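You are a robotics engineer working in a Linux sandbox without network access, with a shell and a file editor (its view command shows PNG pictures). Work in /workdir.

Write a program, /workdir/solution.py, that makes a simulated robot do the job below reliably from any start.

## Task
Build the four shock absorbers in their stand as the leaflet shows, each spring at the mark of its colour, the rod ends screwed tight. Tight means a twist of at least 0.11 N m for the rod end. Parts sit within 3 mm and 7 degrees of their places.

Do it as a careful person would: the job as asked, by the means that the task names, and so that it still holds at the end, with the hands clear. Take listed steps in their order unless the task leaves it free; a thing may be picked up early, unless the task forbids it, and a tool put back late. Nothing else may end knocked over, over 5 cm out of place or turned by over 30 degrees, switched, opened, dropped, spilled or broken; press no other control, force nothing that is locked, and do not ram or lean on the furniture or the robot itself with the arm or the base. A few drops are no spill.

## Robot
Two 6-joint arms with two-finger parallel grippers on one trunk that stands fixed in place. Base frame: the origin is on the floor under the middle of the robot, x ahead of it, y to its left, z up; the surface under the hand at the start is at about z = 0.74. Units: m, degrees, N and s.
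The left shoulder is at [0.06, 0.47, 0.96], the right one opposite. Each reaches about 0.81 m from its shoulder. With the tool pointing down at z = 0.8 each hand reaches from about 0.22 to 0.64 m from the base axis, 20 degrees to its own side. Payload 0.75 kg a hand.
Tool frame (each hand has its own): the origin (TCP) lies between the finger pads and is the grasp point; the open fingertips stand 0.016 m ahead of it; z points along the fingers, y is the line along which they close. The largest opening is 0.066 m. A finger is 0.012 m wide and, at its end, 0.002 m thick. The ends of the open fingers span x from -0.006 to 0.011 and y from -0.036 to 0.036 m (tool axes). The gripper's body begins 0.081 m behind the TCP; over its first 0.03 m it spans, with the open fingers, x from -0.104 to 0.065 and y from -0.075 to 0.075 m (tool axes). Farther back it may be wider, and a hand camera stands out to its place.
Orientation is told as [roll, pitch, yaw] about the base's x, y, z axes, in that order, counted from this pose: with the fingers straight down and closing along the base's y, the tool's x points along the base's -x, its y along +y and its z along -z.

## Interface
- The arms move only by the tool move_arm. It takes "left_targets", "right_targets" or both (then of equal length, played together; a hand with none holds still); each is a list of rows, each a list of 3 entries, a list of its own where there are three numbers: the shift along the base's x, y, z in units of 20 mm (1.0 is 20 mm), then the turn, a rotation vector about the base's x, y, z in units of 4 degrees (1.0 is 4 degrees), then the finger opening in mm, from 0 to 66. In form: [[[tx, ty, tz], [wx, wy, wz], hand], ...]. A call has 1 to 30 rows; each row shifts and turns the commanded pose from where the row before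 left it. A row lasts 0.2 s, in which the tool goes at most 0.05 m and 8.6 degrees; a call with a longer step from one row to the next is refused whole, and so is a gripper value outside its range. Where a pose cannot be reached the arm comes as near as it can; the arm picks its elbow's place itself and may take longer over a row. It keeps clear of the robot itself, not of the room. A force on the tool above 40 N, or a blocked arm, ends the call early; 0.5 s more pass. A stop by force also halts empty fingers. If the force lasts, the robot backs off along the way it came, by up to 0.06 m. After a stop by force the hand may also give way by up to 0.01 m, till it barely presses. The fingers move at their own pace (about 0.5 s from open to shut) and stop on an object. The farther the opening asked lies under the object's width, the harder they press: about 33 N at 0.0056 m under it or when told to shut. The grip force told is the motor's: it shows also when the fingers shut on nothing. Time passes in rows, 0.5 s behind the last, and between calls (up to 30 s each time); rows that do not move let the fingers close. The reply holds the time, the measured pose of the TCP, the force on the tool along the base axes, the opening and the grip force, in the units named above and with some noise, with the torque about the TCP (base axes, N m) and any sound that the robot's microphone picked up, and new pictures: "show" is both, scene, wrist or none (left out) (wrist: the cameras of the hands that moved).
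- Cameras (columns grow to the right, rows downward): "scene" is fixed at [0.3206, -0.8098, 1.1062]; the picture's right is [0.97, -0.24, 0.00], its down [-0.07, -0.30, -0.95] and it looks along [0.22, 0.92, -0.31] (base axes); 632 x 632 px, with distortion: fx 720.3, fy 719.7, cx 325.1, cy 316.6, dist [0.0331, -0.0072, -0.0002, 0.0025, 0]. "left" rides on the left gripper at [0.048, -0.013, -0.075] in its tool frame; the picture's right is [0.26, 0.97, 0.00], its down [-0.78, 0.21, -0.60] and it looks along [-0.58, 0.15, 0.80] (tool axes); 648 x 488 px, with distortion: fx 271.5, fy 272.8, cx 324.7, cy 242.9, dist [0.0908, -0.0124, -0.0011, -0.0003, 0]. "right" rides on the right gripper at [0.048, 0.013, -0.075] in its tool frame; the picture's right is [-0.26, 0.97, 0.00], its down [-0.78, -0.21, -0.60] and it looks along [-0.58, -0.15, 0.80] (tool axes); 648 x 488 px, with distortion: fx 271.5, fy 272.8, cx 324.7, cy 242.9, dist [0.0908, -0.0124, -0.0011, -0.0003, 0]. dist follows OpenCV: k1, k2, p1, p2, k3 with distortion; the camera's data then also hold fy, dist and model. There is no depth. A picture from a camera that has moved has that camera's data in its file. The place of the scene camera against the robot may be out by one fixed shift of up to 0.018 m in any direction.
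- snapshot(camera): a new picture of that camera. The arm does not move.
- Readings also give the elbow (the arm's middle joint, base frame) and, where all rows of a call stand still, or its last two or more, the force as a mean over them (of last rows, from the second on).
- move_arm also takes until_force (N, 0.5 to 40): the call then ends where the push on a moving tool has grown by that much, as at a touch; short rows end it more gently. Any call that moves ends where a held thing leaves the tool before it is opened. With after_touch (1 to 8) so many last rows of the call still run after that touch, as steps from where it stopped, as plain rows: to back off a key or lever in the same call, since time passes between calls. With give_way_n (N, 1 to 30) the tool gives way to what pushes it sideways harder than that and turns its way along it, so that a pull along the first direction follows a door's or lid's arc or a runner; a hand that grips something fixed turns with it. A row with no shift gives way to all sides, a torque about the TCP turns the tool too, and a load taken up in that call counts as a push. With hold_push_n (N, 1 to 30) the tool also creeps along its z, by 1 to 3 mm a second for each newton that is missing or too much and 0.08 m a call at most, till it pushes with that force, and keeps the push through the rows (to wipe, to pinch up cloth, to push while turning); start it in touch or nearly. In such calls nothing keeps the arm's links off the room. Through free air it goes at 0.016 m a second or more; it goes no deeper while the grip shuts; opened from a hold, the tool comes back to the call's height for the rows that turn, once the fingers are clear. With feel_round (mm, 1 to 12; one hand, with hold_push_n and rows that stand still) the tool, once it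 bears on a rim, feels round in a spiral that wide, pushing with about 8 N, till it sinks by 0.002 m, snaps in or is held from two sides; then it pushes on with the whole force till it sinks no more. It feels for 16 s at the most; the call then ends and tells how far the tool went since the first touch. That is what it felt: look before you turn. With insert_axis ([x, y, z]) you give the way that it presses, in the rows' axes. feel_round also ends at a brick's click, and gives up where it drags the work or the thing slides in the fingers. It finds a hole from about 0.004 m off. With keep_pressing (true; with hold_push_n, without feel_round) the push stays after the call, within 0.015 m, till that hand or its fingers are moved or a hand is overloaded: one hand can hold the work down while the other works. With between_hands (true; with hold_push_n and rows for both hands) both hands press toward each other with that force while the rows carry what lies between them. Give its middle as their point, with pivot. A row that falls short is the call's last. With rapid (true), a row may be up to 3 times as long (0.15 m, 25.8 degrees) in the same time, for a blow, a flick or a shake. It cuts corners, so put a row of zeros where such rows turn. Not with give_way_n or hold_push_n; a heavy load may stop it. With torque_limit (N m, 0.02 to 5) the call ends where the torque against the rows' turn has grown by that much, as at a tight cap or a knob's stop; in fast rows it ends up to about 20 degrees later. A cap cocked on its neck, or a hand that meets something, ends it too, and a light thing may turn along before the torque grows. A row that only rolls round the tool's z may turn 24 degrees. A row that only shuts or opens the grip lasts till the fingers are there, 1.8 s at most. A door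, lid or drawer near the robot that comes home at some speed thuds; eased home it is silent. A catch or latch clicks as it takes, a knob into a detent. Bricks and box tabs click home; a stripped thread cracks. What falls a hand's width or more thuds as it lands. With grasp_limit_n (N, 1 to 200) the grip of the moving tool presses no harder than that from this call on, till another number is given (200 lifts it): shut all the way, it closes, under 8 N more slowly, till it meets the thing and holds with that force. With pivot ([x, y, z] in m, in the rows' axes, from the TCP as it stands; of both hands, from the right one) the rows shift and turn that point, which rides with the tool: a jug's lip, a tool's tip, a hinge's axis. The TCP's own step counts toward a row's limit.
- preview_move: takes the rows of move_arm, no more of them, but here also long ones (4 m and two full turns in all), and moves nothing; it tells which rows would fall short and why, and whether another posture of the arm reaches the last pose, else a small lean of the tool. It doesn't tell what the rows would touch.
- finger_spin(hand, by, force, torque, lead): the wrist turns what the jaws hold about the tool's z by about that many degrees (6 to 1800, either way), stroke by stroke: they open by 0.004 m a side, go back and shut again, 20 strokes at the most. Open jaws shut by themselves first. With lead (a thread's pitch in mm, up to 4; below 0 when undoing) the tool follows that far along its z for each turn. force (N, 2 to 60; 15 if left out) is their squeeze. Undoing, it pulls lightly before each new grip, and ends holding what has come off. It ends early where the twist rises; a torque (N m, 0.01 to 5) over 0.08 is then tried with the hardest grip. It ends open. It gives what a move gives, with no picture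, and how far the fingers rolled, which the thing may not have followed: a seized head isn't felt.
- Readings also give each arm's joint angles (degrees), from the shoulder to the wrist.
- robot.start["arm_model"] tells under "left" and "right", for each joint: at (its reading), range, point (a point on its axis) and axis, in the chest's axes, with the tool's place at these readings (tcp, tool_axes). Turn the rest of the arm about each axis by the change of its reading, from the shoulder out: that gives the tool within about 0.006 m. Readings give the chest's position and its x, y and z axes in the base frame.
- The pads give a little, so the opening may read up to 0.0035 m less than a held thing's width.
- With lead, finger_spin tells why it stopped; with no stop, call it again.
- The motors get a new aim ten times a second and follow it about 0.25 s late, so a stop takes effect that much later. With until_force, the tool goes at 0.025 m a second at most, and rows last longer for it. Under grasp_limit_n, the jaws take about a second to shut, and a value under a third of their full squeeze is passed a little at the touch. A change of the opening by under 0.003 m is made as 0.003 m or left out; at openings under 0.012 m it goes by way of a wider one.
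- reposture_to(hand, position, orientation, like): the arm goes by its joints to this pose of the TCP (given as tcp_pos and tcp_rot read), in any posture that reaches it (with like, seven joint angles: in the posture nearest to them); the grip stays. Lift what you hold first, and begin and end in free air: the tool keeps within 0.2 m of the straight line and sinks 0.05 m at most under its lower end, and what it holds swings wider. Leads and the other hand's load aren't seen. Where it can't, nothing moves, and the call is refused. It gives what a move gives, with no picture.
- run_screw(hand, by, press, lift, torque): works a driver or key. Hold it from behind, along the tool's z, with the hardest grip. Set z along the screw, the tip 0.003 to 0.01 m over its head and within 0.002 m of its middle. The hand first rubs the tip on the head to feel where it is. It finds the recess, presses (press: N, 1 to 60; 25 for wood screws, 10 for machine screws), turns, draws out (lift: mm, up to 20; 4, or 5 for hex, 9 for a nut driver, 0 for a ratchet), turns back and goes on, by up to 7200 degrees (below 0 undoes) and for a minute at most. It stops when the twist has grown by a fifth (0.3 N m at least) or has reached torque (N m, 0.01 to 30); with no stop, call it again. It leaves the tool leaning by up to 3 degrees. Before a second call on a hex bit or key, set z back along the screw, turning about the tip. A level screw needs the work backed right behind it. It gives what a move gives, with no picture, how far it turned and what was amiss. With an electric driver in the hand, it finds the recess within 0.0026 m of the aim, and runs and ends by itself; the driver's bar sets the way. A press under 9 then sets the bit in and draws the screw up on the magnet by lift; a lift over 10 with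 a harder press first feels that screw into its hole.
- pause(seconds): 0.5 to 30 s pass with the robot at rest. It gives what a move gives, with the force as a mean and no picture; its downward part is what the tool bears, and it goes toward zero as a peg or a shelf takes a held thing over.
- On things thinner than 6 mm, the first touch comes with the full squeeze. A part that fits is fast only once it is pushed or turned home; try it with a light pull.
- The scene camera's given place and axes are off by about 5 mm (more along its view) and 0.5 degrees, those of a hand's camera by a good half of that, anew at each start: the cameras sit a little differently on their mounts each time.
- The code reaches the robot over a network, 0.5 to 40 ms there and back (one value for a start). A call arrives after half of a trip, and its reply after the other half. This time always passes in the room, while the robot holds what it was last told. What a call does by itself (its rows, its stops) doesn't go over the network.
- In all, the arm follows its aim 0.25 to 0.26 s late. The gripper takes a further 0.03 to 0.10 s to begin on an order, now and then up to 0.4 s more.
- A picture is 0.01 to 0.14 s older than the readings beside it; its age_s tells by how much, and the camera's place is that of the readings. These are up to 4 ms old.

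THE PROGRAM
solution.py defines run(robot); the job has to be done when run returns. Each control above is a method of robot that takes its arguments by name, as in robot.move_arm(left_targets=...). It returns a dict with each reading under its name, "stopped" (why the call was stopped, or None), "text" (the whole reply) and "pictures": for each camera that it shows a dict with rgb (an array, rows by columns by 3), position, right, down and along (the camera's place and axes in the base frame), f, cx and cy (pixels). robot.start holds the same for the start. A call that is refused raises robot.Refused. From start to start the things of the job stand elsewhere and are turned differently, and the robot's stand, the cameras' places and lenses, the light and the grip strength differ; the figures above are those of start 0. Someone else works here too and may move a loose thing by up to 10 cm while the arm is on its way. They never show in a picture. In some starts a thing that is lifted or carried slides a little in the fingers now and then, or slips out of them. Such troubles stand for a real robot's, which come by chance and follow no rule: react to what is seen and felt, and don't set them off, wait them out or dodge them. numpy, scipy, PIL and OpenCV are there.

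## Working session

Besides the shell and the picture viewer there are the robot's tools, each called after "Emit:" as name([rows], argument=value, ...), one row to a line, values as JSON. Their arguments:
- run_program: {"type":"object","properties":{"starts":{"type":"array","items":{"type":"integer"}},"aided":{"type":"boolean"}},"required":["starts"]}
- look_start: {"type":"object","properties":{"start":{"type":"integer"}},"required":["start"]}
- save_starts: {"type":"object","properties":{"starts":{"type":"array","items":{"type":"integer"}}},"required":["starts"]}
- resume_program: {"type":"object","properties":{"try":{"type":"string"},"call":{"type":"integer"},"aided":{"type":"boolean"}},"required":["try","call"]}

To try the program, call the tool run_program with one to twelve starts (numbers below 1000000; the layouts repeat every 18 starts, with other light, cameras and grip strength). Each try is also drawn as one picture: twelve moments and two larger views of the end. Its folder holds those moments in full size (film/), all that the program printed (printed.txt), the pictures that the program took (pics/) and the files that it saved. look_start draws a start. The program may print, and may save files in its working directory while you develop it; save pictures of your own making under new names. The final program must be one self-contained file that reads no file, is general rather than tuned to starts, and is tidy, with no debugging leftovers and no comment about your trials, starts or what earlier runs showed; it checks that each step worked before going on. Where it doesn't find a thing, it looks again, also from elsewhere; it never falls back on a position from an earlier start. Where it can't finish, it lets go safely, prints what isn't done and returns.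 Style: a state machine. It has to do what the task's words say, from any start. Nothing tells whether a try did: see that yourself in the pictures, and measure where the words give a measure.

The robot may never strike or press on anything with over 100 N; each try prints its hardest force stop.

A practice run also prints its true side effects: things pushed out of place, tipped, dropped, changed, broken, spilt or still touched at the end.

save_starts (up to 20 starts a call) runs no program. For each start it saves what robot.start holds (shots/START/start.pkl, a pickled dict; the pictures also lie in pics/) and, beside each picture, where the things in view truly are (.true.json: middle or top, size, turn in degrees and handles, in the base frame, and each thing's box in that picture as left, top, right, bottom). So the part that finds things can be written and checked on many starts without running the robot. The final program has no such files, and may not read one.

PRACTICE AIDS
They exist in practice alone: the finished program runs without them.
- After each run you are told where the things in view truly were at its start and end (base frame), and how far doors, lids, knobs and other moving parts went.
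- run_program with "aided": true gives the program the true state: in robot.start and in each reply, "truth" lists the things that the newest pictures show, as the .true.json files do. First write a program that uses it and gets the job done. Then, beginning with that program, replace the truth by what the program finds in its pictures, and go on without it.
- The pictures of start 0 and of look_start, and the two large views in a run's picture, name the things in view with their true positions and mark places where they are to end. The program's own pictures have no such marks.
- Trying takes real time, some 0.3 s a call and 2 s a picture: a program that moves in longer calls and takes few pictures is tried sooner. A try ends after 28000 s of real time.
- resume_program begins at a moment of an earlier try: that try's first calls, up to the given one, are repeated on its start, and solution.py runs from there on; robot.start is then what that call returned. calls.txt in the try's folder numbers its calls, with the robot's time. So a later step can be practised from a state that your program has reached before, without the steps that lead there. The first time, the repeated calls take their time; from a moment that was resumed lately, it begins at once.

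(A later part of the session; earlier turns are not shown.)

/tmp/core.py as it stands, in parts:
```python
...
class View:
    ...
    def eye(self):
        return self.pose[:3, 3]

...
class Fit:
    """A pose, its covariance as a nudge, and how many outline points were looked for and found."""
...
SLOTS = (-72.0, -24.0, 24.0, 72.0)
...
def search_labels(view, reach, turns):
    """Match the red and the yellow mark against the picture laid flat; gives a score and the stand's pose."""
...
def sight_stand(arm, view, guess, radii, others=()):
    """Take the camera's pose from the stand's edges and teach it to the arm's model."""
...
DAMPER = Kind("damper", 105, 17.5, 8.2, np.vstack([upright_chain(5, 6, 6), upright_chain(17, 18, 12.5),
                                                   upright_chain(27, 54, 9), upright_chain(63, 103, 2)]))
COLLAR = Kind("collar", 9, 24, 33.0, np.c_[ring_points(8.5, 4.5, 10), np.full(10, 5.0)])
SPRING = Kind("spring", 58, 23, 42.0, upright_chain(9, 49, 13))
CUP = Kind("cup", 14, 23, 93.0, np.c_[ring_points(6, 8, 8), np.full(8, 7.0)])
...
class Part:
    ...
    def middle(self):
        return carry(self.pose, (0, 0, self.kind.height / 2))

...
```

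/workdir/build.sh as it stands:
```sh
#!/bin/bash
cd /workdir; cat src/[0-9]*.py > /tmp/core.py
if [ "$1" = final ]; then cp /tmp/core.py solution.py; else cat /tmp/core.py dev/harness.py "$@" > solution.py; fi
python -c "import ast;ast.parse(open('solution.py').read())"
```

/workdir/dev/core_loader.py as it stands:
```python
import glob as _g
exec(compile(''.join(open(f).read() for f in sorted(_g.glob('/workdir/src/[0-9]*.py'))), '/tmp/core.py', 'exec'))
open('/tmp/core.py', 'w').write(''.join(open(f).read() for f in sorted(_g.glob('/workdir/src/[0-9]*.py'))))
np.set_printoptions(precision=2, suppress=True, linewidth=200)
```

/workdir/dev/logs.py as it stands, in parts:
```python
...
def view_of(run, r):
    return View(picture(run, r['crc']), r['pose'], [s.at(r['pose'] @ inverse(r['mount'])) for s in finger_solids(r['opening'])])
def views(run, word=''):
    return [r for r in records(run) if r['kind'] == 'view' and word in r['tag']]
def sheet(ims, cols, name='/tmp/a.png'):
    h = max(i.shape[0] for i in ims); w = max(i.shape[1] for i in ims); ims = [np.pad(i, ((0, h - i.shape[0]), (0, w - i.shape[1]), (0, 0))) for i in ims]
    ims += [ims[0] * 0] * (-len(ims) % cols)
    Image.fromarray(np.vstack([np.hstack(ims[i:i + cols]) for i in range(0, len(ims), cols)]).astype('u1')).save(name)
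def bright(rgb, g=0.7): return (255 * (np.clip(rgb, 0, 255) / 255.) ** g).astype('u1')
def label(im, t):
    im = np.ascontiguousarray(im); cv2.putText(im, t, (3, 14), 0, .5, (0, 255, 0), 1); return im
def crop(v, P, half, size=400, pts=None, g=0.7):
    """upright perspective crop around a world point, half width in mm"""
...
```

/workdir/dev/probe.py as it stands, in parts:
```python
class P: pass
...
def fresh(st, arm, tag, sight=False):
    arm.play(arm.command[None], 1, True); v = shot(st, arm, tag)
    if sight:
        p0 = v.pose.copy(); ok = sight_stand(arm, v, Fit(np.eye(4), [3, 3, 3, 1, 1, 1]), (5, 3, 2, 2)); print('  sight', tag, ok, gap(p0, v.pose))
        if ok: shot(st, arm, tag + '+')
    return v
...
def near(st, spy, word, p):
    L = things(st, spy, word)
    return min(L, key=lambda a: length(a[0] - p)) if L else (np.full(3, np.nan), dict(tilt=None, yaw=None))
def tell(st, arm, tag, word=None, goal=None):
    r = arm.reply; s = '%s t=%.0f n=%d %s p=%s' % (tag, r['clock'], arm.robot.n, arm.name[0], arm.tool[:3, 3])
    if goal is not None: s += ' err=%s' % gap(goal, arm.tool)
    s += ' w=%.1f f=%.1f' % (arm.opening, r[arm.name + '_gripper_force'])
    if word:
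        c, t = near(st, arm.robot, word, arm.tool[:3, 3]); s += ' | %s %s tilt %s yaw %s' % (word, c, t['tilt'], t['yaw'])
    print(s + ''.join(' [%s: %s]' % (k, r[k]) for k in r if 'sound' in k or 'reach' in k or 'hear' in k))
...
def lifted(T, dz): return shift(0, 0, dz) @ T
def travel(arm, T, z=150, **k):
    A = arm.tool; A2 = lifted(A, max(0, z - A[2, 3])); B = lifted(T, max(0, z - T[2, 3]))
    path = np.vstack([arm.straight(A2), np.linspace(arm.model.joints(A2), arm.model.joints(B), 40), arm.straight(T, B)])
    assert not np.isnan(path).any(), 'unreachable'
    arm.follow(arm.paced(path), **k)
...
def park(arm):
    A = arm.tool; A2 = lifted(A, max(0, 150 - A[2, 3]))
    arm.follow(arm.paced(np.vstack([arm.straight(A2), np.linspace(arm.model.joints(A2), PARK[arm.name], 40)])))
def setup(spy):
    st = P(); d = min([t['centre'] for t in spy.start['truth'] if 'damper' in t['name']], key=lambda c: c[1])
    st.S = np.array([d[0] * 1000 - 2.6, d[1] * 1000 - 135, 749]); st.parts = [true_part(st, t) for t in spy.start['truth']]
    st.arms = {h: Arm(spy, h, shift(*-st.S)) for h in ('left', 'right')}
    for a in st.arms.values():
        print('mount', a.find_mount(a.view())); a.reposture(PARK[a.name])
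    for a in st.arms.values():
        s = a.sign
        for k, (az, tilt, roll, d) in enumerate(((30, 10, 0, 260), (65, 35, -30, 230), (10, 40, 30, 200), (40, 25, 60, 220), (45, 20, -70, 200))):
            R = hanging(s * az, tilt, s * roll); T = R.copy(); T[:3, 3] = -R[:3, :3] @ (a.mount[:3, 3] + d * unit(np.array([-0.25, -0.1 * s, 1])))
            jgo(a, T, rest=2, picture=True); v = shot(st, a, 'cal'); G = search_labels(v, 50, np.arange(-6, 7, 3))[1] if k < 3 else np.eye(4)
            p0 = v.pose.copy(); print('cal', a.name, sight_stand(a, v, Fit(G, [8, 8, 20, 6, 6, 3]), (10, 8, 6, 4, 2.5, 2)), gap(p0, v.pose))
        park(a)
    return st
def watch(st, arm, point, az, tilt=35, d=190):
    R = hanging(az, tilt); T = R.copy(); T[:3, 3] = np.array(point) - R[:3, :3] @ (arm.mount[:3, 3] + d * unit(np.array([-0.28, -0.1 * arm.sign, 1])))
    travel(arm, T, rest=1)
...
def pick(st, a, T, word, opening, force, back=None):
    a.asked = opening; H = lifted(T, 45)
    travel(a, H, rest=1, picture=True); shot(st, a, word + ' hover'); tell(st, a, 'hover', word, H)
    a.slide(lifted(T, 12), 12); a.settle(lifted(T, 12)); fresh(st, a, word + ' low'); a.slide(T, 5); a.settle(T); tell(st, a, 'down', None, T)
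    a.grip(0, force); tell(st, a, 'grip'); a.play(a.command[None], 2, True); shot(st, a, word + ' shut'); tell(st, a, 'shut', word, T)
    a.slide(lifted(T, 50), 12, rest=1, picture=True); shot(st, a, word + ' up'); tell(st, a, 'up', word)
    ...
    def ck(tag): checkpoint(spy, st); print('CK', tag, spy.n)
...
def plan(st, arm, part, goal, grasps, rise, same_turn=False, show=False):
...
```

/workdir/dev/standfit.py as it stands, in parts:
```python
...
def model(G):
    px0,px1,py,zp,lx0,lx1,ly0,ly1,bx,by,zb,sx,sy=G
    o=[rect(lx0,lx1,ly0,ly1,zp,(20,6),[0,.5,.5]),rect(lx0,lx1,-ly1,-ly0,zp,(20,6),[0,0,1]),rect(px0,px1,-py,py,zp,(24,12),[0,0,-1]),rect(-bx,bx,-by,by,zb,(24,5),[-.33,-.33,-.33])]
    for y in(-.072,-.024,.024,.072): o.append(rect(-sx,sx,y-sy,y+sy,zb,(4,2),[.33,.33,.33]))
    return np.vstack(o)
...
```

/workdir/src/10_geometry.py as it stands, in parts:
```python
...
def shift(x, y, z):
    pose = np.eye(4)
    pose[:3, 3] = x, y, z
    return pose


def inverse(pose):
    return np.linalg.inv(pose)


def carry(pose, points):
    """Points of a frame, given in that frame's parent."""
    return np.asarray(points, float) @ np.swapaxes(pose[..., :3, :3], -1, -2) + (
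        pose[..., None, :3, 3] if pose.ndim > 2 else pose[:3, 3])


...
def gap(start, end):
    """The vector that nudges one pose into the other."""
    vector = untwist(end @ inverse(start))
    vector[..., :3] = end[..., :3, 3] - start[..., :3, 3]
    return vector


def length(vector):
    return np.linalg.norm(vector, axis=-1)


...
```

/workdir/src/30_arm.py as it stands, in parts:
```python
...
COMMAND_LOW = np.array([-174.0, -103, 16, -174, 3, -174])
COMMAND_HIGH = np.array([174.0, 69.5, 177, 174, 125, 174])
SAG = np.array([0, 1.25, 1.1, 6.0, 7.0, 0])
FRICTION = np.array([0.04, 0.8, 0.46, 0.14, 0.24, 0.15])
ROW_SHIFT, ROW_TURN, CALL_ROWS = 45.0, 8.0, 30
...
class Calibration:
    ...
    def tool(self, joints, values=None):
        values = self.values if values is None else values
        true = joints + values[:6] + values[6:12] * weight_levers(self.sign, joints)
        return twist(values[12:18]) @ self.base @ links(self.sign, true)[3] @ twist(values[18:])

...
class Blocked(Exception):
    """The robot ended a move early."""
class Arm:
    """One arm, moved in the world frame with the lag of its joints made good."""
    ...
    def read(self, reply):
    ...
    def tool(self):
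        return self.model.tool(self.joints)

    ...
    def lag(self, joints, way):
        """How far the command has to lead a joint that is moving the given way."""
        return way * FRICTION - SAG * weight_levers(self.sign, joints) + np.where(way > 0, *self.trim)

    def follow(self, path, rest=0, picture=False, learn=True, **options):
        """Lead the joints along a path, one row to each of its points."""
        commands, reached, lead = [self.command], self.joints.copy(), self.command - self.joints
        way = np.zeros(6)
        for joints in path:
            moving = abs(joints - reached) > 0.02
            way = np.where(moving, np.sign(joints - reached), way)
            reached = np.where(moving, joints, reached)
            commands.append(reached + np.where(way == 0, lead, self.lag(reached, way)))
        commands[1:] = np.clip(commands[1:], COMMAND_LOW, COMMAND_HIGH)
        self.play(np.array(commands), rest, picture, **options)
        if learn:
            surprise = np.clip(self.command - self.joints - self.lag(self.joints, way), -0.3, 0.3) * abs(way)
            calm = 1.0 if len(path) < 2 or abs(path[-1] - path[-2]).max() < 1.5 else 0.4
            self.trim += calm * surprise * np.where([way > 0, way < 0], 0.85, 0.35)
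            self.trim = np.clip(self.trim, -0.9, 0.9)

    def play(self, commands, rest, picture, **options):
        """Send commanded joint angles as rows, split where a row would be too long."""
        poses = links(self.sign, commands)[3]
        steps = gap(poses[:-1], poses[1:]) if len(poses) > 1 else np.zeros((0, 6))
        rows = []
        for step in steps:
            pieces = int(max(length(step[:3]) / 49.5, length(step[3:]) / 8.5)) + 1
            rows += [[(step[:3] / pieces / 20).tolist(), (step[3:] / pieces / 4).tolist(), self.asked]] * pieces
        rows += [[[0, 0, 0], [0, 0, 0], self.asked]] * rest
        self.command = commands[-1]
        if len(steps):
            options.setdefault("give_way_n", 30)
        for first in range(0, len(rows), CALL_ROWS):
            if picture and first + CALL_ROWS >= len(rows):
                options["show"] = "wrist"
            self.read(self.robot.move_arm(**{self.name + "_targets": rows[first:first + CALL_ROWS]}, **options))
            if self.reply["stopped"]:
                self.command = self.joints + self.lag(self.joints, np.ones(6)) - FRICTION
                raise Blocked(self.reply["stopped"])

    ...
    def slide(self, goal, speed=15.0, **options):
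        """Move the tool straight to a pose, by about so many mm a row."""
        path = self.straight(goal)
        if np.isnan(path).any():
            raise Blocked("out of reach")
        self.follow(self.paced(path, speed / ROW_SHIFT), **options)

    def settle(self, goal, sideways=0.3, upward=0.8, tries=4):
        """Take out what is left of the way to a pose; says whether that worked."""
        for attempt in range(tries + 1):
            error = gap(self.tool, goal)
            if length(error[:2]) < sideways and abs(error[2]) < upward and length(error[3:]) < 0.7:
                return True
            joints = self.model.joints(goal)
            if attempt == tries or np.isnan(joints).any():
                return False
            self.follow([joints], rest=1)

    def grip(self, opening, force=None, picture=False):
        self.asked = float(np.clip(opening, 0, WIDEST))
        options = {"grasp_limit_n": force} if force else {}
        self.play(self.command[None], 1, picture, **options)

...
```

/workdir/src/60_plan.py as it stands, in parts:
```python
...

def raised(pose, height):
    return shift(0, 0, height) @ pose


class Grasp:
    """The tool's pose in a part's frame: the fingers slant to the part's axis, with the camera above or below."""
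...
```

```bash
cd /workdir && python - <<'E'
s=open('src/30_arm.py').read()
a=s.index('    def settle('); b=s.index('    def grip(')
s=s[:a]+'''    def land(self, goal, point=(0, 0, 0), tolerance=0.4, tries=5):
        """Put a point of the tool where it is in the goal pose; says whether that worked.

        Every try ends with each joint moving as it will in a descent, so that its friction repeats itself.
        """
        joints = self.model.joints(goal)
        way = np.where(self.model.joints(raised(goal, -5)) > joints, 1.0, -1.0)
        if np.isnan(joints).any():
            raise Blocked("out of reach")
        for attempt in range(tries):
            self.follow([joints - way * RUN_UP * share for share in (1, 1, 0.4, 0.1, 0)], rest=1, gain=0.7 if attempt else 0.9)
            error = carry(self.tool, point) - carry(goal, point)
            if length(error[:2]) < tolerance * (1 + 0.15 * attempt) and abs(error[2]) < 1.2 + 0.3 * attempt:
                return True
        return False

    def sink(self, depth, speed=2.0, **options):
        """Go straight down with the joints' lag left as it is; gives how far the tool really went."""
        start = self.tool
        rows = int(np.ceil(abs(depth) / speed))
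        path = self.model.joints(np.array([raised(start, -step) for step in np.linspace(0, depth, rows + 1)]))
        if np.isnan(path).any():
            raise Blocked("out of reach")
        self.play(np.clip(self.command + path - path[0], COMMAND_LOW, COMMAND_HIGH), 1, **options)
        return start[2, 3] - self.tool[2, 3]

'''+s[b:]
s=s.replace('def play(self, commands, rest, picture, **options):','def play(self, commands, rest, picture=False, **options):')
s=s.replace('picture=False, learn=True, **options):','picture=False, gain=0.4, **options):')
s=s.replace('''        if learn:
            surprise = np.clip(self.command - self.joints - self.lag(self.joints, way), -0.3, 0.3) * abs(way)
            calm = 1.0 if len(path) < 2 or abs(path[-1] - path[-2]).max() < 1.5 else 0.4
            self.trim += calm * surprise * np.where([way > 0, way < 0], 0.85, 0.35)
            self.trim = np.clip(self.trim, -0.9, 0.9)
''','''        surprise = (self.command - self.joints - self.lag(self.joints, way)) * abs(way)
        surprise /= max(1.0, abs(surprise).max() / 0.8)
        self.trim = np.clip(self.trim + gain * surprise * np.where([way > 0, way < 0], 1, 0.6), -1.5, 1.5)
''')
s=s.replace('FRICTION = np.array([0.04, 0.8, 0.46, 0.14, 0.24, 0.15])','FRICTION = np.array([0.12, 0.8, 0.46, 0.2, 0.26, 0.15])\nRUN_UP = np.array([0.3, 0.9, 0.5, 0.45, 0.45, 0.4])')
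open('src/30_arm.py','w').write(s)
s=open('src/60_plan.py').read()
r='''def raised(pose, height):
    return shift(0, 0, height) @ pose


'''
s=s.replace(r,''); open('src/60_plan.py','w').write(s)
s=open('src/10_geometry.py').read()
s=s.replace('def inverse(',r+'def inverse('); open('src/10_geometry.py','w').write(s)
s=open('dev/probe.py').read()
s=s.replace("a.slide(lifted(T, 12), 12); a.settle(lifted(T, 12)); fresh(st, a, word + ' low'); a.slide(T, 5); a.settle(T); tell(st, a, 'down', None, T)","a.slide(lifted(T, 14), 12); a.land(lifted(T, 12), (4, 0, 12), 0.6); a.sink(a.tool[2, 3] - T[2, 3], 3); tell(st, a, 'down', None, T)")
s=s.replace("G = search_labels(v, 50, np.arange(-6, 7, 3))[1] if k < 3 else np.eye(4)","G = search_labels(v, 50, np.arange(-6, 7, 3))[1] if k < 1 else np.eye(4)")
s=s.replace("print('cal', a.name, sight_stand(a, v, Fit(G, [8, 8, 20, 6, 6, 3]), (10, 8, 6, 4, 2.5, 2)), gap(p0, v.pose))","ok = sight_stand(a, v, Fit(G, [8, 8, 20, 6, 6, 3] if k < 1 else [5, 5, 5, 2, 2, 2]), (10, 8, 6, 4, 2.5, 2)); print('cal', ok, '%.1f' % length(gap(p0, v.pose)[:3]), end=' ')")
open('dev/probe.py','w').write(s)
E
cat > dev/p2.py <<'E'
RESUME = None
def stage(st, spy, L, R, ck):
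    p = min([p for p in st.parts if p.kind is DAMPER], key=lambda p: p.middle[1])
    y = SLOTS[2]; goal = shift(0, y, DAMPER.seat)
    c, g, A, C = plan(st, L, p, goal, [Grasp(43, b, 0, 11) for b in (62, 66, 70)], 40, True); print(c, g.slant)
    pick(st, L, A, 'damper', 30, 25); ck('picked')
    watch(st, R, (0, y, 35), 80, 50, 230)
    T = lifted(C, 40); travel(L, T, 130, rest=1); tell(st, L, 'above', 'damper', T); fresh(st, R, 'side', True)
    tip = inverse(g.tool)[:3, 3]
    T = lifted(C, 15); L.slide(T, 8); L.land(T, tip); fresh(st, L, 'near'); tell(st, L, 'near', 'damper', T); fresh(st, R, 'side', True)
    st.C = C; st.p = p; st.tip = tip; ck('near')
    for dx in (-2.8, -2.1, -1.4, -.7, 0, .7, 1.4, 2.1, 2.8):
        T = shift(dx, 0, 15) @ C; n = spy.n; ok = L.land(T, tip, 0.3); e0 = carry(L.tool, tip) - carry(C, tip); n = spy.n - n
        fresh(st, R, 'pre'); d = L.sink(8, 1.5); e1 = carry(L.tool, tip) - carry(C, tip); fresh(st, R, 'post'); c, t = near(st, spy, 'damper', np.array([0, y, 60]))
        print(dx, n, e0, e1, '%.1f' % d, c, t['tilt'], t['yaw'], L.reply['left_ft_force'])
        L.slide(lifted(L.tool, d + 2), 5, gain=0)
E
./build.sh dev/probe.py dev/p2.py
```

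```text
(no output)
```

Emit:
run_program(starts=[2,0], aided=true)

```text
start 2: the program ran to its end; ended at 177 s after 95 calls; force stops 0; side effects: sh damper1 is still touched; picture: runs/016_start2/film.png
truly, at the start (base frame, m): shock damper middle [0.439, 0.146, 0.766], turned -90.0 degrees; preload collar middle [0.308, 0.012, 0.753], turned 11.0 degrees; coil spring middle [0.515, -0.042, 0.778], turned -107.0 degrees; spring cup middle [0.327, -0.094, 0.756], turned 4.0 degrees; shock damper middle [0.439, 0.194, 0.766], turned -90.0 degrees; preload collar middle [0.327, 0.116, 0.753], turned 14.0 degrees; coil spring middle [0.523, -0.102, 0.778], turned 124.0 degrees; spring cup middle [0.33, -0.135, 0.756], turned 120.0 degrees; shock damper middle [0.439, 0.242, 0.766], turned -90.0 degrees; preload collar middle [0.358, 0.246, 0.753], turned -42.0 degrees; coil spring middle [0.462, -0.21, 0.778], turned -129.0 degrees; spring cup middle [0.384, -0.225, 0.756], turned 57.0 degrees; shock damper middle [0.439, 0.29, 0.766], turned -90.0 degrees; preload collar middle [0.291, 0.271, 0.753], turned 79.0 degrees; coil spring middle [0.455, -0.314, 0.769], turned 5.0 degrees; spring cup middle [0.562, -0.314, 0.747], turned -42.0 degrees
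truly, at the end (base frame, m): shock damper middle [0.44, 0.035, 0.825], turned -91.0 degrees; preload collar middle [0.308, 0.012, 0.753], turned 11.0 degrees; coil spring middle [0.515, -0.042, 0.778], turned -107.0 degrees; spring cup middle [0.327, -0.094, 0.756], turned 4.0 degrees; shock damper middle [0.439, 0.194, 0.766], turned -90.0 degrees; preload collar middle [0.327, 0.116, 0.753], turned 14.0 degrees; coil spring middle [0.523, -0.102, 0.778], turned 124.0 degrees; spring cup middle [0.33, -0.135, 0.756], turned 120.0 degrees; coil spring middle [0.462, -0.21, 0.778], turned -129.0 degrees; spring cup middle [0.384, -0.225, 0.756], turned 57.0 degrees; shock damper middle [0.439, 0.29, 0.766], turned -90.0 degrees; preload collar middle [0.291, 0.271, 0.753], turned 79.0 degrees; coil spring middle [0.455, -0.314, 0.769], turned 5.0 degrees; spring cup middle [0.562, -0.314, 0.747], turned -42.0 degrees; rod end middle [0.321, -0.026, 0.754], turned -102.0 degrees; shock stand middle [0.437, 0.011, 0.76], turned -90.0 degrees
mount True
mount True
cal True 10.4 cal True 2.3 cal True 1.6 cal True 0.5 cal True 0.6 cal True 5.9 cal True 1.9 cal True 1.7 cal True 0.5 cal True 1.0 CK setup 14
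2.986700890577165 70
hover t=56 n=15 l p=[ -1.26 133.11  71.95] err=[-2.26 -1.89  1.12 -0.02  0.19 -0.33] w=30.0 f=0.1 | damper [  2.6 135.   17. ] tilt 90 yaw -90.0
down t=63 n=19 l p=[  0.67 135.47  25.42] err=[-0.33  0.47 -0.41  0.05 -0.27 -0.03] w=30.0 f=0.0
grip t=64 n=20 l p=[  0.31 134.94  25.28] w=16.6 f=23.7
shut t=65 n=21 l p=[  0.21 134.94  25.28] err=[-0.78 -0.06 -0.55 -0.24 -0.06  0.07] w=16.6 f=23.8 | damper [  2.6 136.   17. ] tilt 90 yaw -90.0
up t=67 n=22 l p=[  2.39 136.2   75.61] w=16.6 f=23.6 | damper [  4.6 137.   67. ] tilt 90 yaw -90.0
CK picked 22
above t=75 n=24 l p=[ -8.09  23.36 100.51] err=[ 0.75 -0.64  1.41 -0.14 -0.19  0.16] w=16.6 f=23.6 | damper [  4.6 137.   67. ] tilt 90 yaw -90.0
  sight side True [-0.77 -0.52 -1.    0.15 -0.39  0.04]
near t=82 n=29 l p=[-8.93 23.46 73.66] err=[-0.09 -0.54 -0.44  0.16 -0.07  0.25] w=16.6 f=23.7 | damper [ 0.6 24.  77. ] tilt 0 yaw -90.0
  sight side True [ 0.02 -0.13 -0.55  0.15 -0.17  0.11]
CK near 30
-2.8 2 [-2.68  0.23 14.77] [-0.38  0.73  9.26] 5.6 [-0.4 25.  71. ] 1 -90.0 [-4.7, 10.9, 7.0]
-2.1 4 [-2.11 -0.15 14.91] [-0.35  0.5   7.03] 7.9 [-0.4 25.  69. ] 0 -90.0 [-4.6, 11.3, 5.6]
-1.4 5 [-1.19 -0.08 14.62] [-0.52  0.62  6.8 ] 7.8 [-0.4 25.  68. ] 0 -90.0 [-4.8, 11.1, 6.5]
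-0.7 4 [-0.81 -0.34 15.28] [-0.58  0.6   6.04] 9.2 [ 0.6 24.  68. ] 0 -90.0 [-4.1, 11.1, 6.0]
0 2 [-0.32  0.07 14.97] [ 0.06 -0.07  8.92] 6.1 [ 0.6 24.  70. ] 0 -90.0 [-5.0, 10.8, 7.6]
0.7 5 [ 0.9   0.24 15.18] [ 0.48 -0.65  9.25] 6.0 [ 0.6 23.  71. ] 0 -90.0 [-7.9, 14.9, 10.2]
1.4 1 [ 1.38  0.1  14.69] [ 1.1  -1.14 10.01] 4.8 [ 0.6 23.  72. ] 0 -90.0 [-6.5, 12.0, 9.4]
2.1 1 [ 1.9   0.18 14.04] [ 4.33 -1.91 12.3 ] 1.9 [ 4.6 22.  74. ] 0 -91.0 [-4.7, 12.3, 8.6]
2.8 5 [ 1.82  0.46 14.31] [ 4.06 -1.33 12.39] 2.0 [ 4.6 23.  74. ] 0 -91.0 [-4.9, 11.5, 10.0]
CK end 95

start 0: the program ran to its end; ended at 185 s after 100 calls; force stops 0; side effects: sh damper1 is still touched; picture: runs/016_start0/film.png
truly, at the start (base frame, m): shock damper middle [0.489, 0.146, 0.766], turned -90.0 degrees; preload collar middle [0.389, 0.193, 0.753], turned -85.0 degrees; coil spring middle [0.572, -0.075, 0.778], turned -75.0 degrees; spring cup middle [0.386, 0.033, 0.756], turned 118.0 degrees; shock damper middle [0.489, 0.194, 0.766], turned -90.0 degrees; preload collar middle [0.561, 0.03, 0.753], turned 138.0 degrees; coil spring middle [0.552, -0.172, 0.778], turned -90.0 degrees; spring cup middle [0.354, -0.019, 0.756], turned -120.0 degrees; shock damper middle [0.489, 0.242, 0.766], turned -90.0 degrees; preload collar middle [0.393, 0.247, 0.753], turned 37.0 degrees; coil spring middle [0.552, -0.22, 0.778], turned -90.0 degrees; spring cup middle [0.622, -0.211, 0.756], turned -2.0 degrees; shock damper middle [0.489, 0.29, 0.766], turned -90.0 degrees; preload collar middle [0.372, 0.29, 0.753], turned -90.0 degrees; coil spring middle [0.525, -0.285, 0.778], turned 163.0 degrees; spring cup middle [0.478, -0.342, 0.747], turned -9.0 degrees
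truly, at the end (base frame, m): shock damper middle [0.491, 0.035, 0.83], turned -88.0 degrees; preload collar middle [0.389, 0.193, 0.753], turned -85.0 degrees; coil spring middle [0.572, -0.075, 0.778], turned -75.0 degrees; spring cup middle [0.386, 0.033, 0.756], turned 118.0 degrees; shock damper middle [0.489, 0.194, 0.766], turned -90.0 degrees; preload collar middle [0.561, 0.03, 0.753], turned 138.0 degrees; coil spring middle [0.552, -0.172, 0.778], turned -90.0 degrees; spring cup middle [0.354, -0.019, 0.756], turned -120.0 degrees; preload collar middle [0.393, 0.247, 0.753], turned 37.0 degrees; coil spring middle [0.552, -0.22, 0.778], turned -90.0 degrees; spring cup middle [0.622, -0.211, 0.756], turned -2.0 degrees; preload collar middle [0.372, 0.29, 0.753], turned -90.0 degrees; coil spring middle [0.525, -0.285, 0.778], turned 163.0 degrees; spring cup middle [0.478, -0.342, 0.747], turned -9.0 degrees; rod end middle [0.384, -0.066, 0.754], turned -25.0 degrees; rod end middle [0.369, -0.174, 0.754], turned -113.0 degrees
mount True
mount True
cal True 2.5 cal True 3.1 cal True 0.9 cal True 0.8 cal True 0.9 cal True 6.6 cal True 4.1 cal True 0.5 cal True 0.3 cal True 0.9 CK setup 14
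6.601126086873673 66
hover t=56 n=15 l p=[  0.01 136.29  71.  ] err=[-1.58 -0.85  1.02 -0.1  -0.07 -0.2 ] w=30.0 f=0.1 | damper [  2.6 135.   17. ] tilt 90 yaw -90.0
down t=64 n=20 l p=[  1.87 137.48  24.85] err=[ 0.28  0.34 -0.13  0.11  0.    0.04] w=30.0 f=0.0
grip t=65 n=21 l p=[  0.96 135.68  24.86] w=16.6 f=23.5
shut t=66 n=22 l p=[  1.06 135.78  24.86] err=[-0.54 -1.36 -0.12 -0.33  0.24 -0.06] w=16.6 f=22.9 | damper [  2.6 135.   17. ] tilt 90 yaw -90.0
up t=68 n=23 l p=[  0.13 137.97  71.18] w=16.6 f=23.4 | damper [  1.6 138.   63. ] tilt 91 yaw -90.0
CK picked 23
above t=77 n=25 l p=[ -8.08  24.6  100.25] err=[-0.11 -1.53  0.56 -0.15 -0.18  0.02] w=16.6 f=23.5 | damper [  1.6 138.   63. ] tilt 91 yaw -90.0
  sight side True [-1.32 -0.27 -1.28  0.15 -0.41 -0.07]
near t=84 n=30 l p=[-7.73 26.27 75.51] err=[ 0.24  0.14  0.82 -0.17  0.05  0.17] w=16.6 f=23.5 | damper [-0.4 24.  78. ] tilt 0 yaw -88.0
  sight side True [-0.17 -0.03 -0.99  0.17 -0.28  0.09]
CK near 31
-2.8 5 [-2.69  0.32 14.34] [-0.79 -1.77 11.63] 2.8 [-2.4 23.  74. ] 1 -89.0 [-6.6, 10.4, 10.0]
-2.1 2 [-2.07 -0.04 15.5 ] [-0.11 -0.95 11.97] 3.6 [-1.4 23.  74. ] 1 -88.0 [-6.3, 10.6, 8.0]
-1.4 1 [-1.47 -0.24 14.92] [-0.03 -1.21 11.88] 3.1 [-0.4 25.  72. ] 1 -88.0 [-6.8, 10.2, 7.8]
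-0.7 4 [-0.97 -0.04 14.23] [1.3  0.75 8.88] 5.4 [-0.4 25.  71. ] 1 -88.0 [-5.5, 8.7, 6.6]
0 5 [-0.77 -0.53 14.92] [1.26 0.29 7.64] 7.3 [ 0.6 24.  70. ] 0 -88.0 [-6.3, 9.9, 7.1]
0.7 4 [ 0.83  0.24 14.31] [1.32 0.25 7.04] 7.3 [ 0.6 25.  70. ] 0 -88.0 [-5.9, 9.3, 6.7]
1.4 2 [ 1.54 -0.02 15.72] [1.58 0.15 6.51] 9.2 [ 0.6 24.  69. ] 0 -88.0 [-6.3, 10.1, 6.7]
2.1 5 [ 2.45  1.51 14.64] [1.73 0.36 6.27] 8.4 [ 0.6 24.  69. ] 0 -88.0 [-5.5, 9.5, 6.1]
2.8 5 [ 3.21  0.52 15.21] [ 5.16 -0.94 11.94] 3.4 [ 3.6 23.  74. ] 1 -88.0 [-6.7, 10.4, 9.2]
CK end 100
```

```bash
cd /workdir && cat > /tmp/x.py <<'E'
exec(open('/workdir/dev/logs.py').read())
run='/workdir/runs/016_start2'; V=views(run); ims=[]
pre=[r for r in V if r['tag']=='pre']; post=[r for r in V if r['tag']=='post']
for k in (0,1,4,7):
    for r in (pre[k],post[k]): ims.append(label(crop(view_of(run,r),(0,24,30),22,300),r['tag']+str(k)))
sheet(ims,4)
sheet([bright(view_of(run,[r for r in V if r['tag']==t][-1]).rgb) for t in ('side','near')],2,'/tmp/b.png')
E
python /tmp/x.py
```

```text
(no output)
```

View /tmp/a.png

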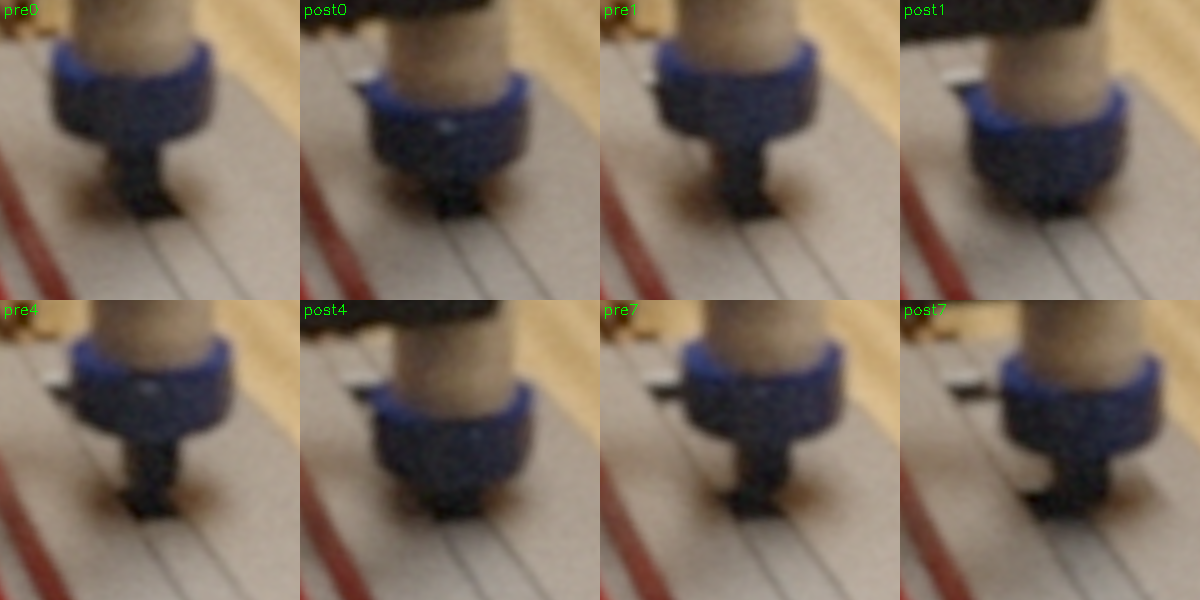

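View /tmp/b.png

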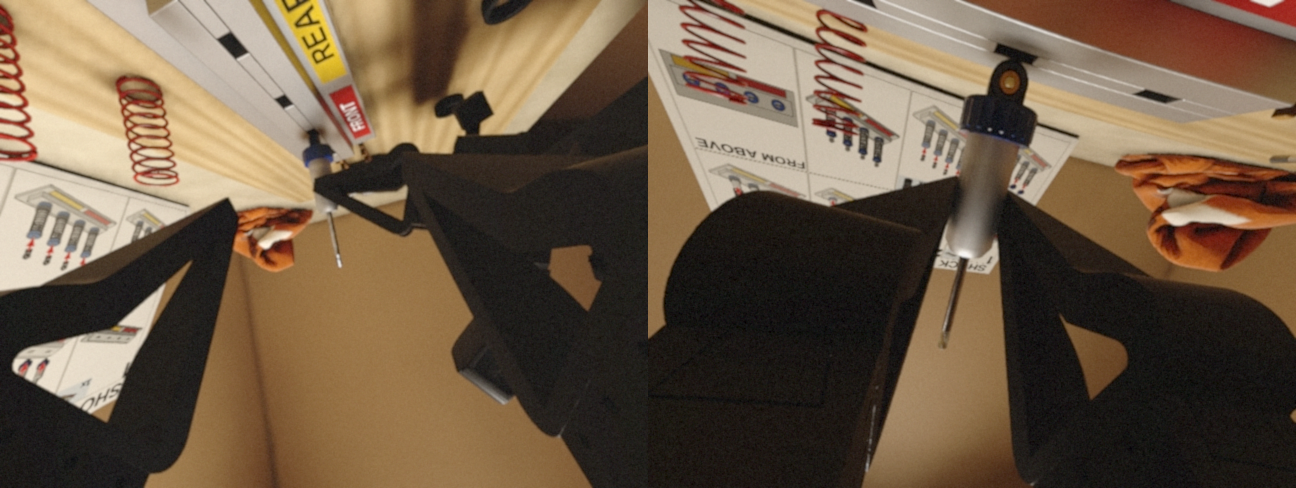

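```bash
cd /workdir && cat >> dev/probe.py <<'E'
def other(st, a): return st.arms['right' if a.name == 'left' else 'left']
def lower(st, a, depth, step, word):
    """sink in steps until blocked"""
    out = []; z0 = a.tool[2, 3]; c = 0
    while c < depth:
        a.sink(step, 2); c += step; out.append('%.1f' % (c - (z0 - a.tool[2, 3])))
        if c - (z0 - a.tool[2, 3]) > 4: break
    print('  shortfalls', *out, 'went %.1f' % (z0 - a.tool[2, 3]))
def leave(st, a, opening, back=30):
    a.grip(opening); a.play(a.command[None], 2)
    T = a.tool; a.slide(T @ shift(0, 0, -back), 8, gain=0); a.slide(lifted(a.tool, max(10, 150 - a.tool[2, 3])), 25, gain=0)
def truths(st, spy, y):
    print('  truth', *['%s %s t%s y%s %s;' % (t['name'].split()[-1], np.array(t['centre']) * 1000 - st.S, t['tilt'], t['yaw'], (np.array(t['foot_top_z']) * 1000 - 749).round()) for t in spy.truth if length((np.array(t['centre']) * 1000 - st.S - [0, y, 0])[:2]) < 20 and 'stand' not in t['name']])
def best_plan(st, kind, goal, grasps, rise, parts=None):
    O = [(plan(st, a, p, goal, grasps, rise), a, p) for p in parts or st.parts if p.kind is kind and p.slot is None and p.tilt < 5 for a in st.arms.values()]
    (c, g, A, C), a, p = min(O, key=lambda o: o[0][0]); print(kind.name, a.name, '%.1f' % c, g.slant, g.camera_above, p.middle); return a, p, g, A, C
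def look_at(st, o, y, z, tag):
    watch(st, o, (0, y, z), 75 * o.sign, 55, 200); fresh(st, o, tag, True); truths(st, o.robot, y)
E
cat > dev/p2.py <<'E'
RESUME = '/workdir/runs/016_start2/ck/0030.pkl'
def stage(st, spy, L, R, ck):
    y = SLOTS[2]; C = st.C
    L.land(lifted(C, 15), st.tip); lower(st, L, 24, 3, 'damper'); fresh(st, R, 'in'); truths(st, spy, y); fresh(st, L, 'in')
    leave(st, L, 32); fresh(st, R, 'stands'); truths(st, spy, y); park(L); park(R); st.p.pose = shift(0, y, 8.2); st.p.slot = 2; ck('damper')
    for kind, seat, entry, gr, force in ((COLLAR, 31, 116, [Grasp(4, s, u, 13) for s in (25, 33, 40) for u in (0, 1)], 15),
                                 (SPRING, 40, 116, [Grasp(50, s, u, 12) for s in (25, 33, 40) for u in (0, 1)], 10),
                                 (CUP, 92, 116, [Grasp(9, s, u, 13) for s in (25, 33, 40) for u in (0, 1)], 15)):
        goal = shift(0, y, seat); B = st.p.kind.balls
        a, p, g, A, C = best_plan(st, kind, goal, gr, entry - seat + 8); o = other(st, a)
        pick(st, a, A, kind.name, 40, force); tip = inverse(g.tool)[:3, 3]
        T = lifted(C, entry - seat + 10); travel(a, T, 170, rest=1); T = lifted(C, entry - seat); a.slide(T, 5); a.land(T, tip)
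        fresh(st, a, kind.name + ' near'); truths(st, spy, y); st.cur = (a.name, g, C, tip); ck(kind.name + ' near')
        lower(st, a, entry - seat + 8, 6 if kind is not CUP else 3, kind.name); fresh(st, a, kind.name + ' in'); truths(st, spy, y)
        leave(st, a, 36, 20); park(a); p.pose = goal; p.slot = 2
        look_at(st, R, y, 70, kind.name + ' done'); park(R); ck(kind.name)
E
./build.sh dev/probe.py dev/p2.py
```

```text
(no output)
```

Emit:
resume_program(try="016_start2", call=30, aided=true)

```text
start 2: the program ran to its end; ended at 113 s after 20 calls; force stops 0; side effects: none; picture: runs/017_start2/film.png
truly, at the start (base frame, m): shock damper middle [0.439, 0.146, 0.766], turned -90.0 degrees; preload collar middle [0.308, 0.012, 0.753], turned 11.0 degrees; coil spring middle [0.515, -0.042, 0.778], turned -107.0 degrees; spring cup middle [0.327, -0.094, 0.756], turned 4.0 degrees; shock damper middle [0.439, 0.194, 0.766], turned -90.0 degrees; preload collar middle [0.327, 0.116, 0.753], turned 14.0 degrees; coil spring middle [0.523, -0.102, 0.778], turned 124.0 degrees; spring cup middle [0.33, -0.135, 0.756], turned 120.0 degrees; shock damper middle [0.439, 0.242, 0.766], turned -90.0 degrees; preload collar middle [0.358, 0.246, 0.753], turned -42.0 degrees; coil spring middle [0.462, -0.21, 0.778], turned -129.0 degrees; spring cup middle [0.384, -0.225, 0.756], turned 57.0 degrees; shock damper middle [0.439, 0.29, 0.766], turned -90.0 degrees; preload collar middle [0.291, 0.271, 0.753], turned 79.0 degrees; coil spring middle [0.455, -0.314, 0.769], turned 5.0 degrees; spring cup middle [0.562, -0.314, 0.747], turned -42.0 degrees
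truly, at the end (base frame, m): shock damper middle [0.437, 0.035, 0.811], turned -90.0 degrees; preload collar middle [0.308, 0.012, 0.753], turned 11.0 degrees; coil spring middle [0.515, -0.042, 0.778], turned -107.0 degrees; spring cup middle [0.327, -0.094, 0.756], turned 4.0 degrees; shock damper middle [0.439, 0.194, 0.766], turned -90.0 degrees; preload collar middle [0.327, 0.116, 0.753], turned 14.0 degrees; coil spring middle [0.523, -0.102, 0.778], turned 124.0 degrees; shock damper middle [0.439, 0.242, 0.766], turned -90.0 degrees; preload collar middle [0.358, 0.246, 0.753], turned -42.0 degrees; coil spring middle [0.462, -0.21, 0.778], turned -129.0 degrees; spring cup middle [0.384, -0.225, 0.756], turned 57.0 degrees; shock damper middle [0.439, 0.29, 0.766], turned -90.0 degrees; preload collar middle [0.291, 0.271, 0.753], turned 79.0 degrees; coil spring middle [0.455, -0.314, 0.769], turned 5.0 degrees; spring cup middle [0.562, -0.314, 0.747], turned -42.0 degrees; rod end middle [0.321, -0.026, 0.754], turned -102.0 degrees
  shortfalls 0.3 0.3 0.3 1.0 0.7 3.6 6.6 went 14.4
  truth damper [ 0.6 24.  62. ] t0 y-90.0 [ 10. 115.];
  truth damper [ 0.6 24.  62. ] t0 y-90.0 [ 10. 115.];
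CK damper 20
Traceback (most recent call last):
  File "solution.py", line 924, in run
    try: stage(st, spy, st.arms['left'], st.arms['right'], ck)
         ~~~~~^^^^^^^^^^^^^^^^^^^^^^^^^^^^^^^^^^^^^^^^^^^^^^^^
  File "solution.py", line 974, in stage
    a, p, g, A, C = best_plan(st, kind, goal, gr, entry - seat + 8); o = other(st, a)
                    ~~~~~~~~~^^^^^^^^^^^^^^^^^^^^^^^^^^^^^^^^^^^^^^
  File "solution.py", line 962, in best_plan
    (c, g, A, C), a, p = min(O, key=lambda o: o[0][0]); print(kind.name, a.name, '%.1f' % c, g.slant, g.camera_above, p.middle); return a, p, g, A, C
                         ~~~^^^^^^^^^^^^^^^^^^^^^^^^^^
ValueError: min() iterable argument is empty

CK end 20
```

```bash
cd /workdir; ls; wc -l src/*.py dev/*.py; cat build.sh
```

```text
build.sh
dev
pics
runs
shots
solution.py
src
start0
  140 src/10_geometry.py
  179 src/20_vision.py
  294 src/30_arm.py
   69 src/40_stand.py
   71 src/50_parts.py
   61 src/60_plan.py
   12 dev/an2.py
   22 dev/an3.py
   25 dev/an4.py
    7 dev/an5.py
   19 dev/an6.py
   26 dev/cam.py
    4 dev/core_loader.py
   20 dev/crops.py
   25 dev/e1.py
   24 dev/e2.py
   21 dev/e3.py
   14 dev/e4.py
   17 dev/e5.py
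   62 dev/fingerfit.py
   42 dev/harness.py
   29 dev/kin.py
   14 dev/lag.py
   72 dev/lib0.py
   47 dev/logs.py
   11 dev/p1.py
   16 dev/p2.py
   17 dev/p3.py
   42 dev/p4.py
   21 dev/p5.py
  108 dev/probe.py
   99 dev/standfit.py
 1630 total
#!/bin/bash
cd /workdir; cat src/[0-9]*.py > /tmp/core.py
if [ "$1" = final ]; then cp /tmp/core.py solution.py; else cat /tmp/core.py dev/harness.py "$@" > solution.py; fi
python -c "import ast;ast.parse(open('solution.py').read())"
```

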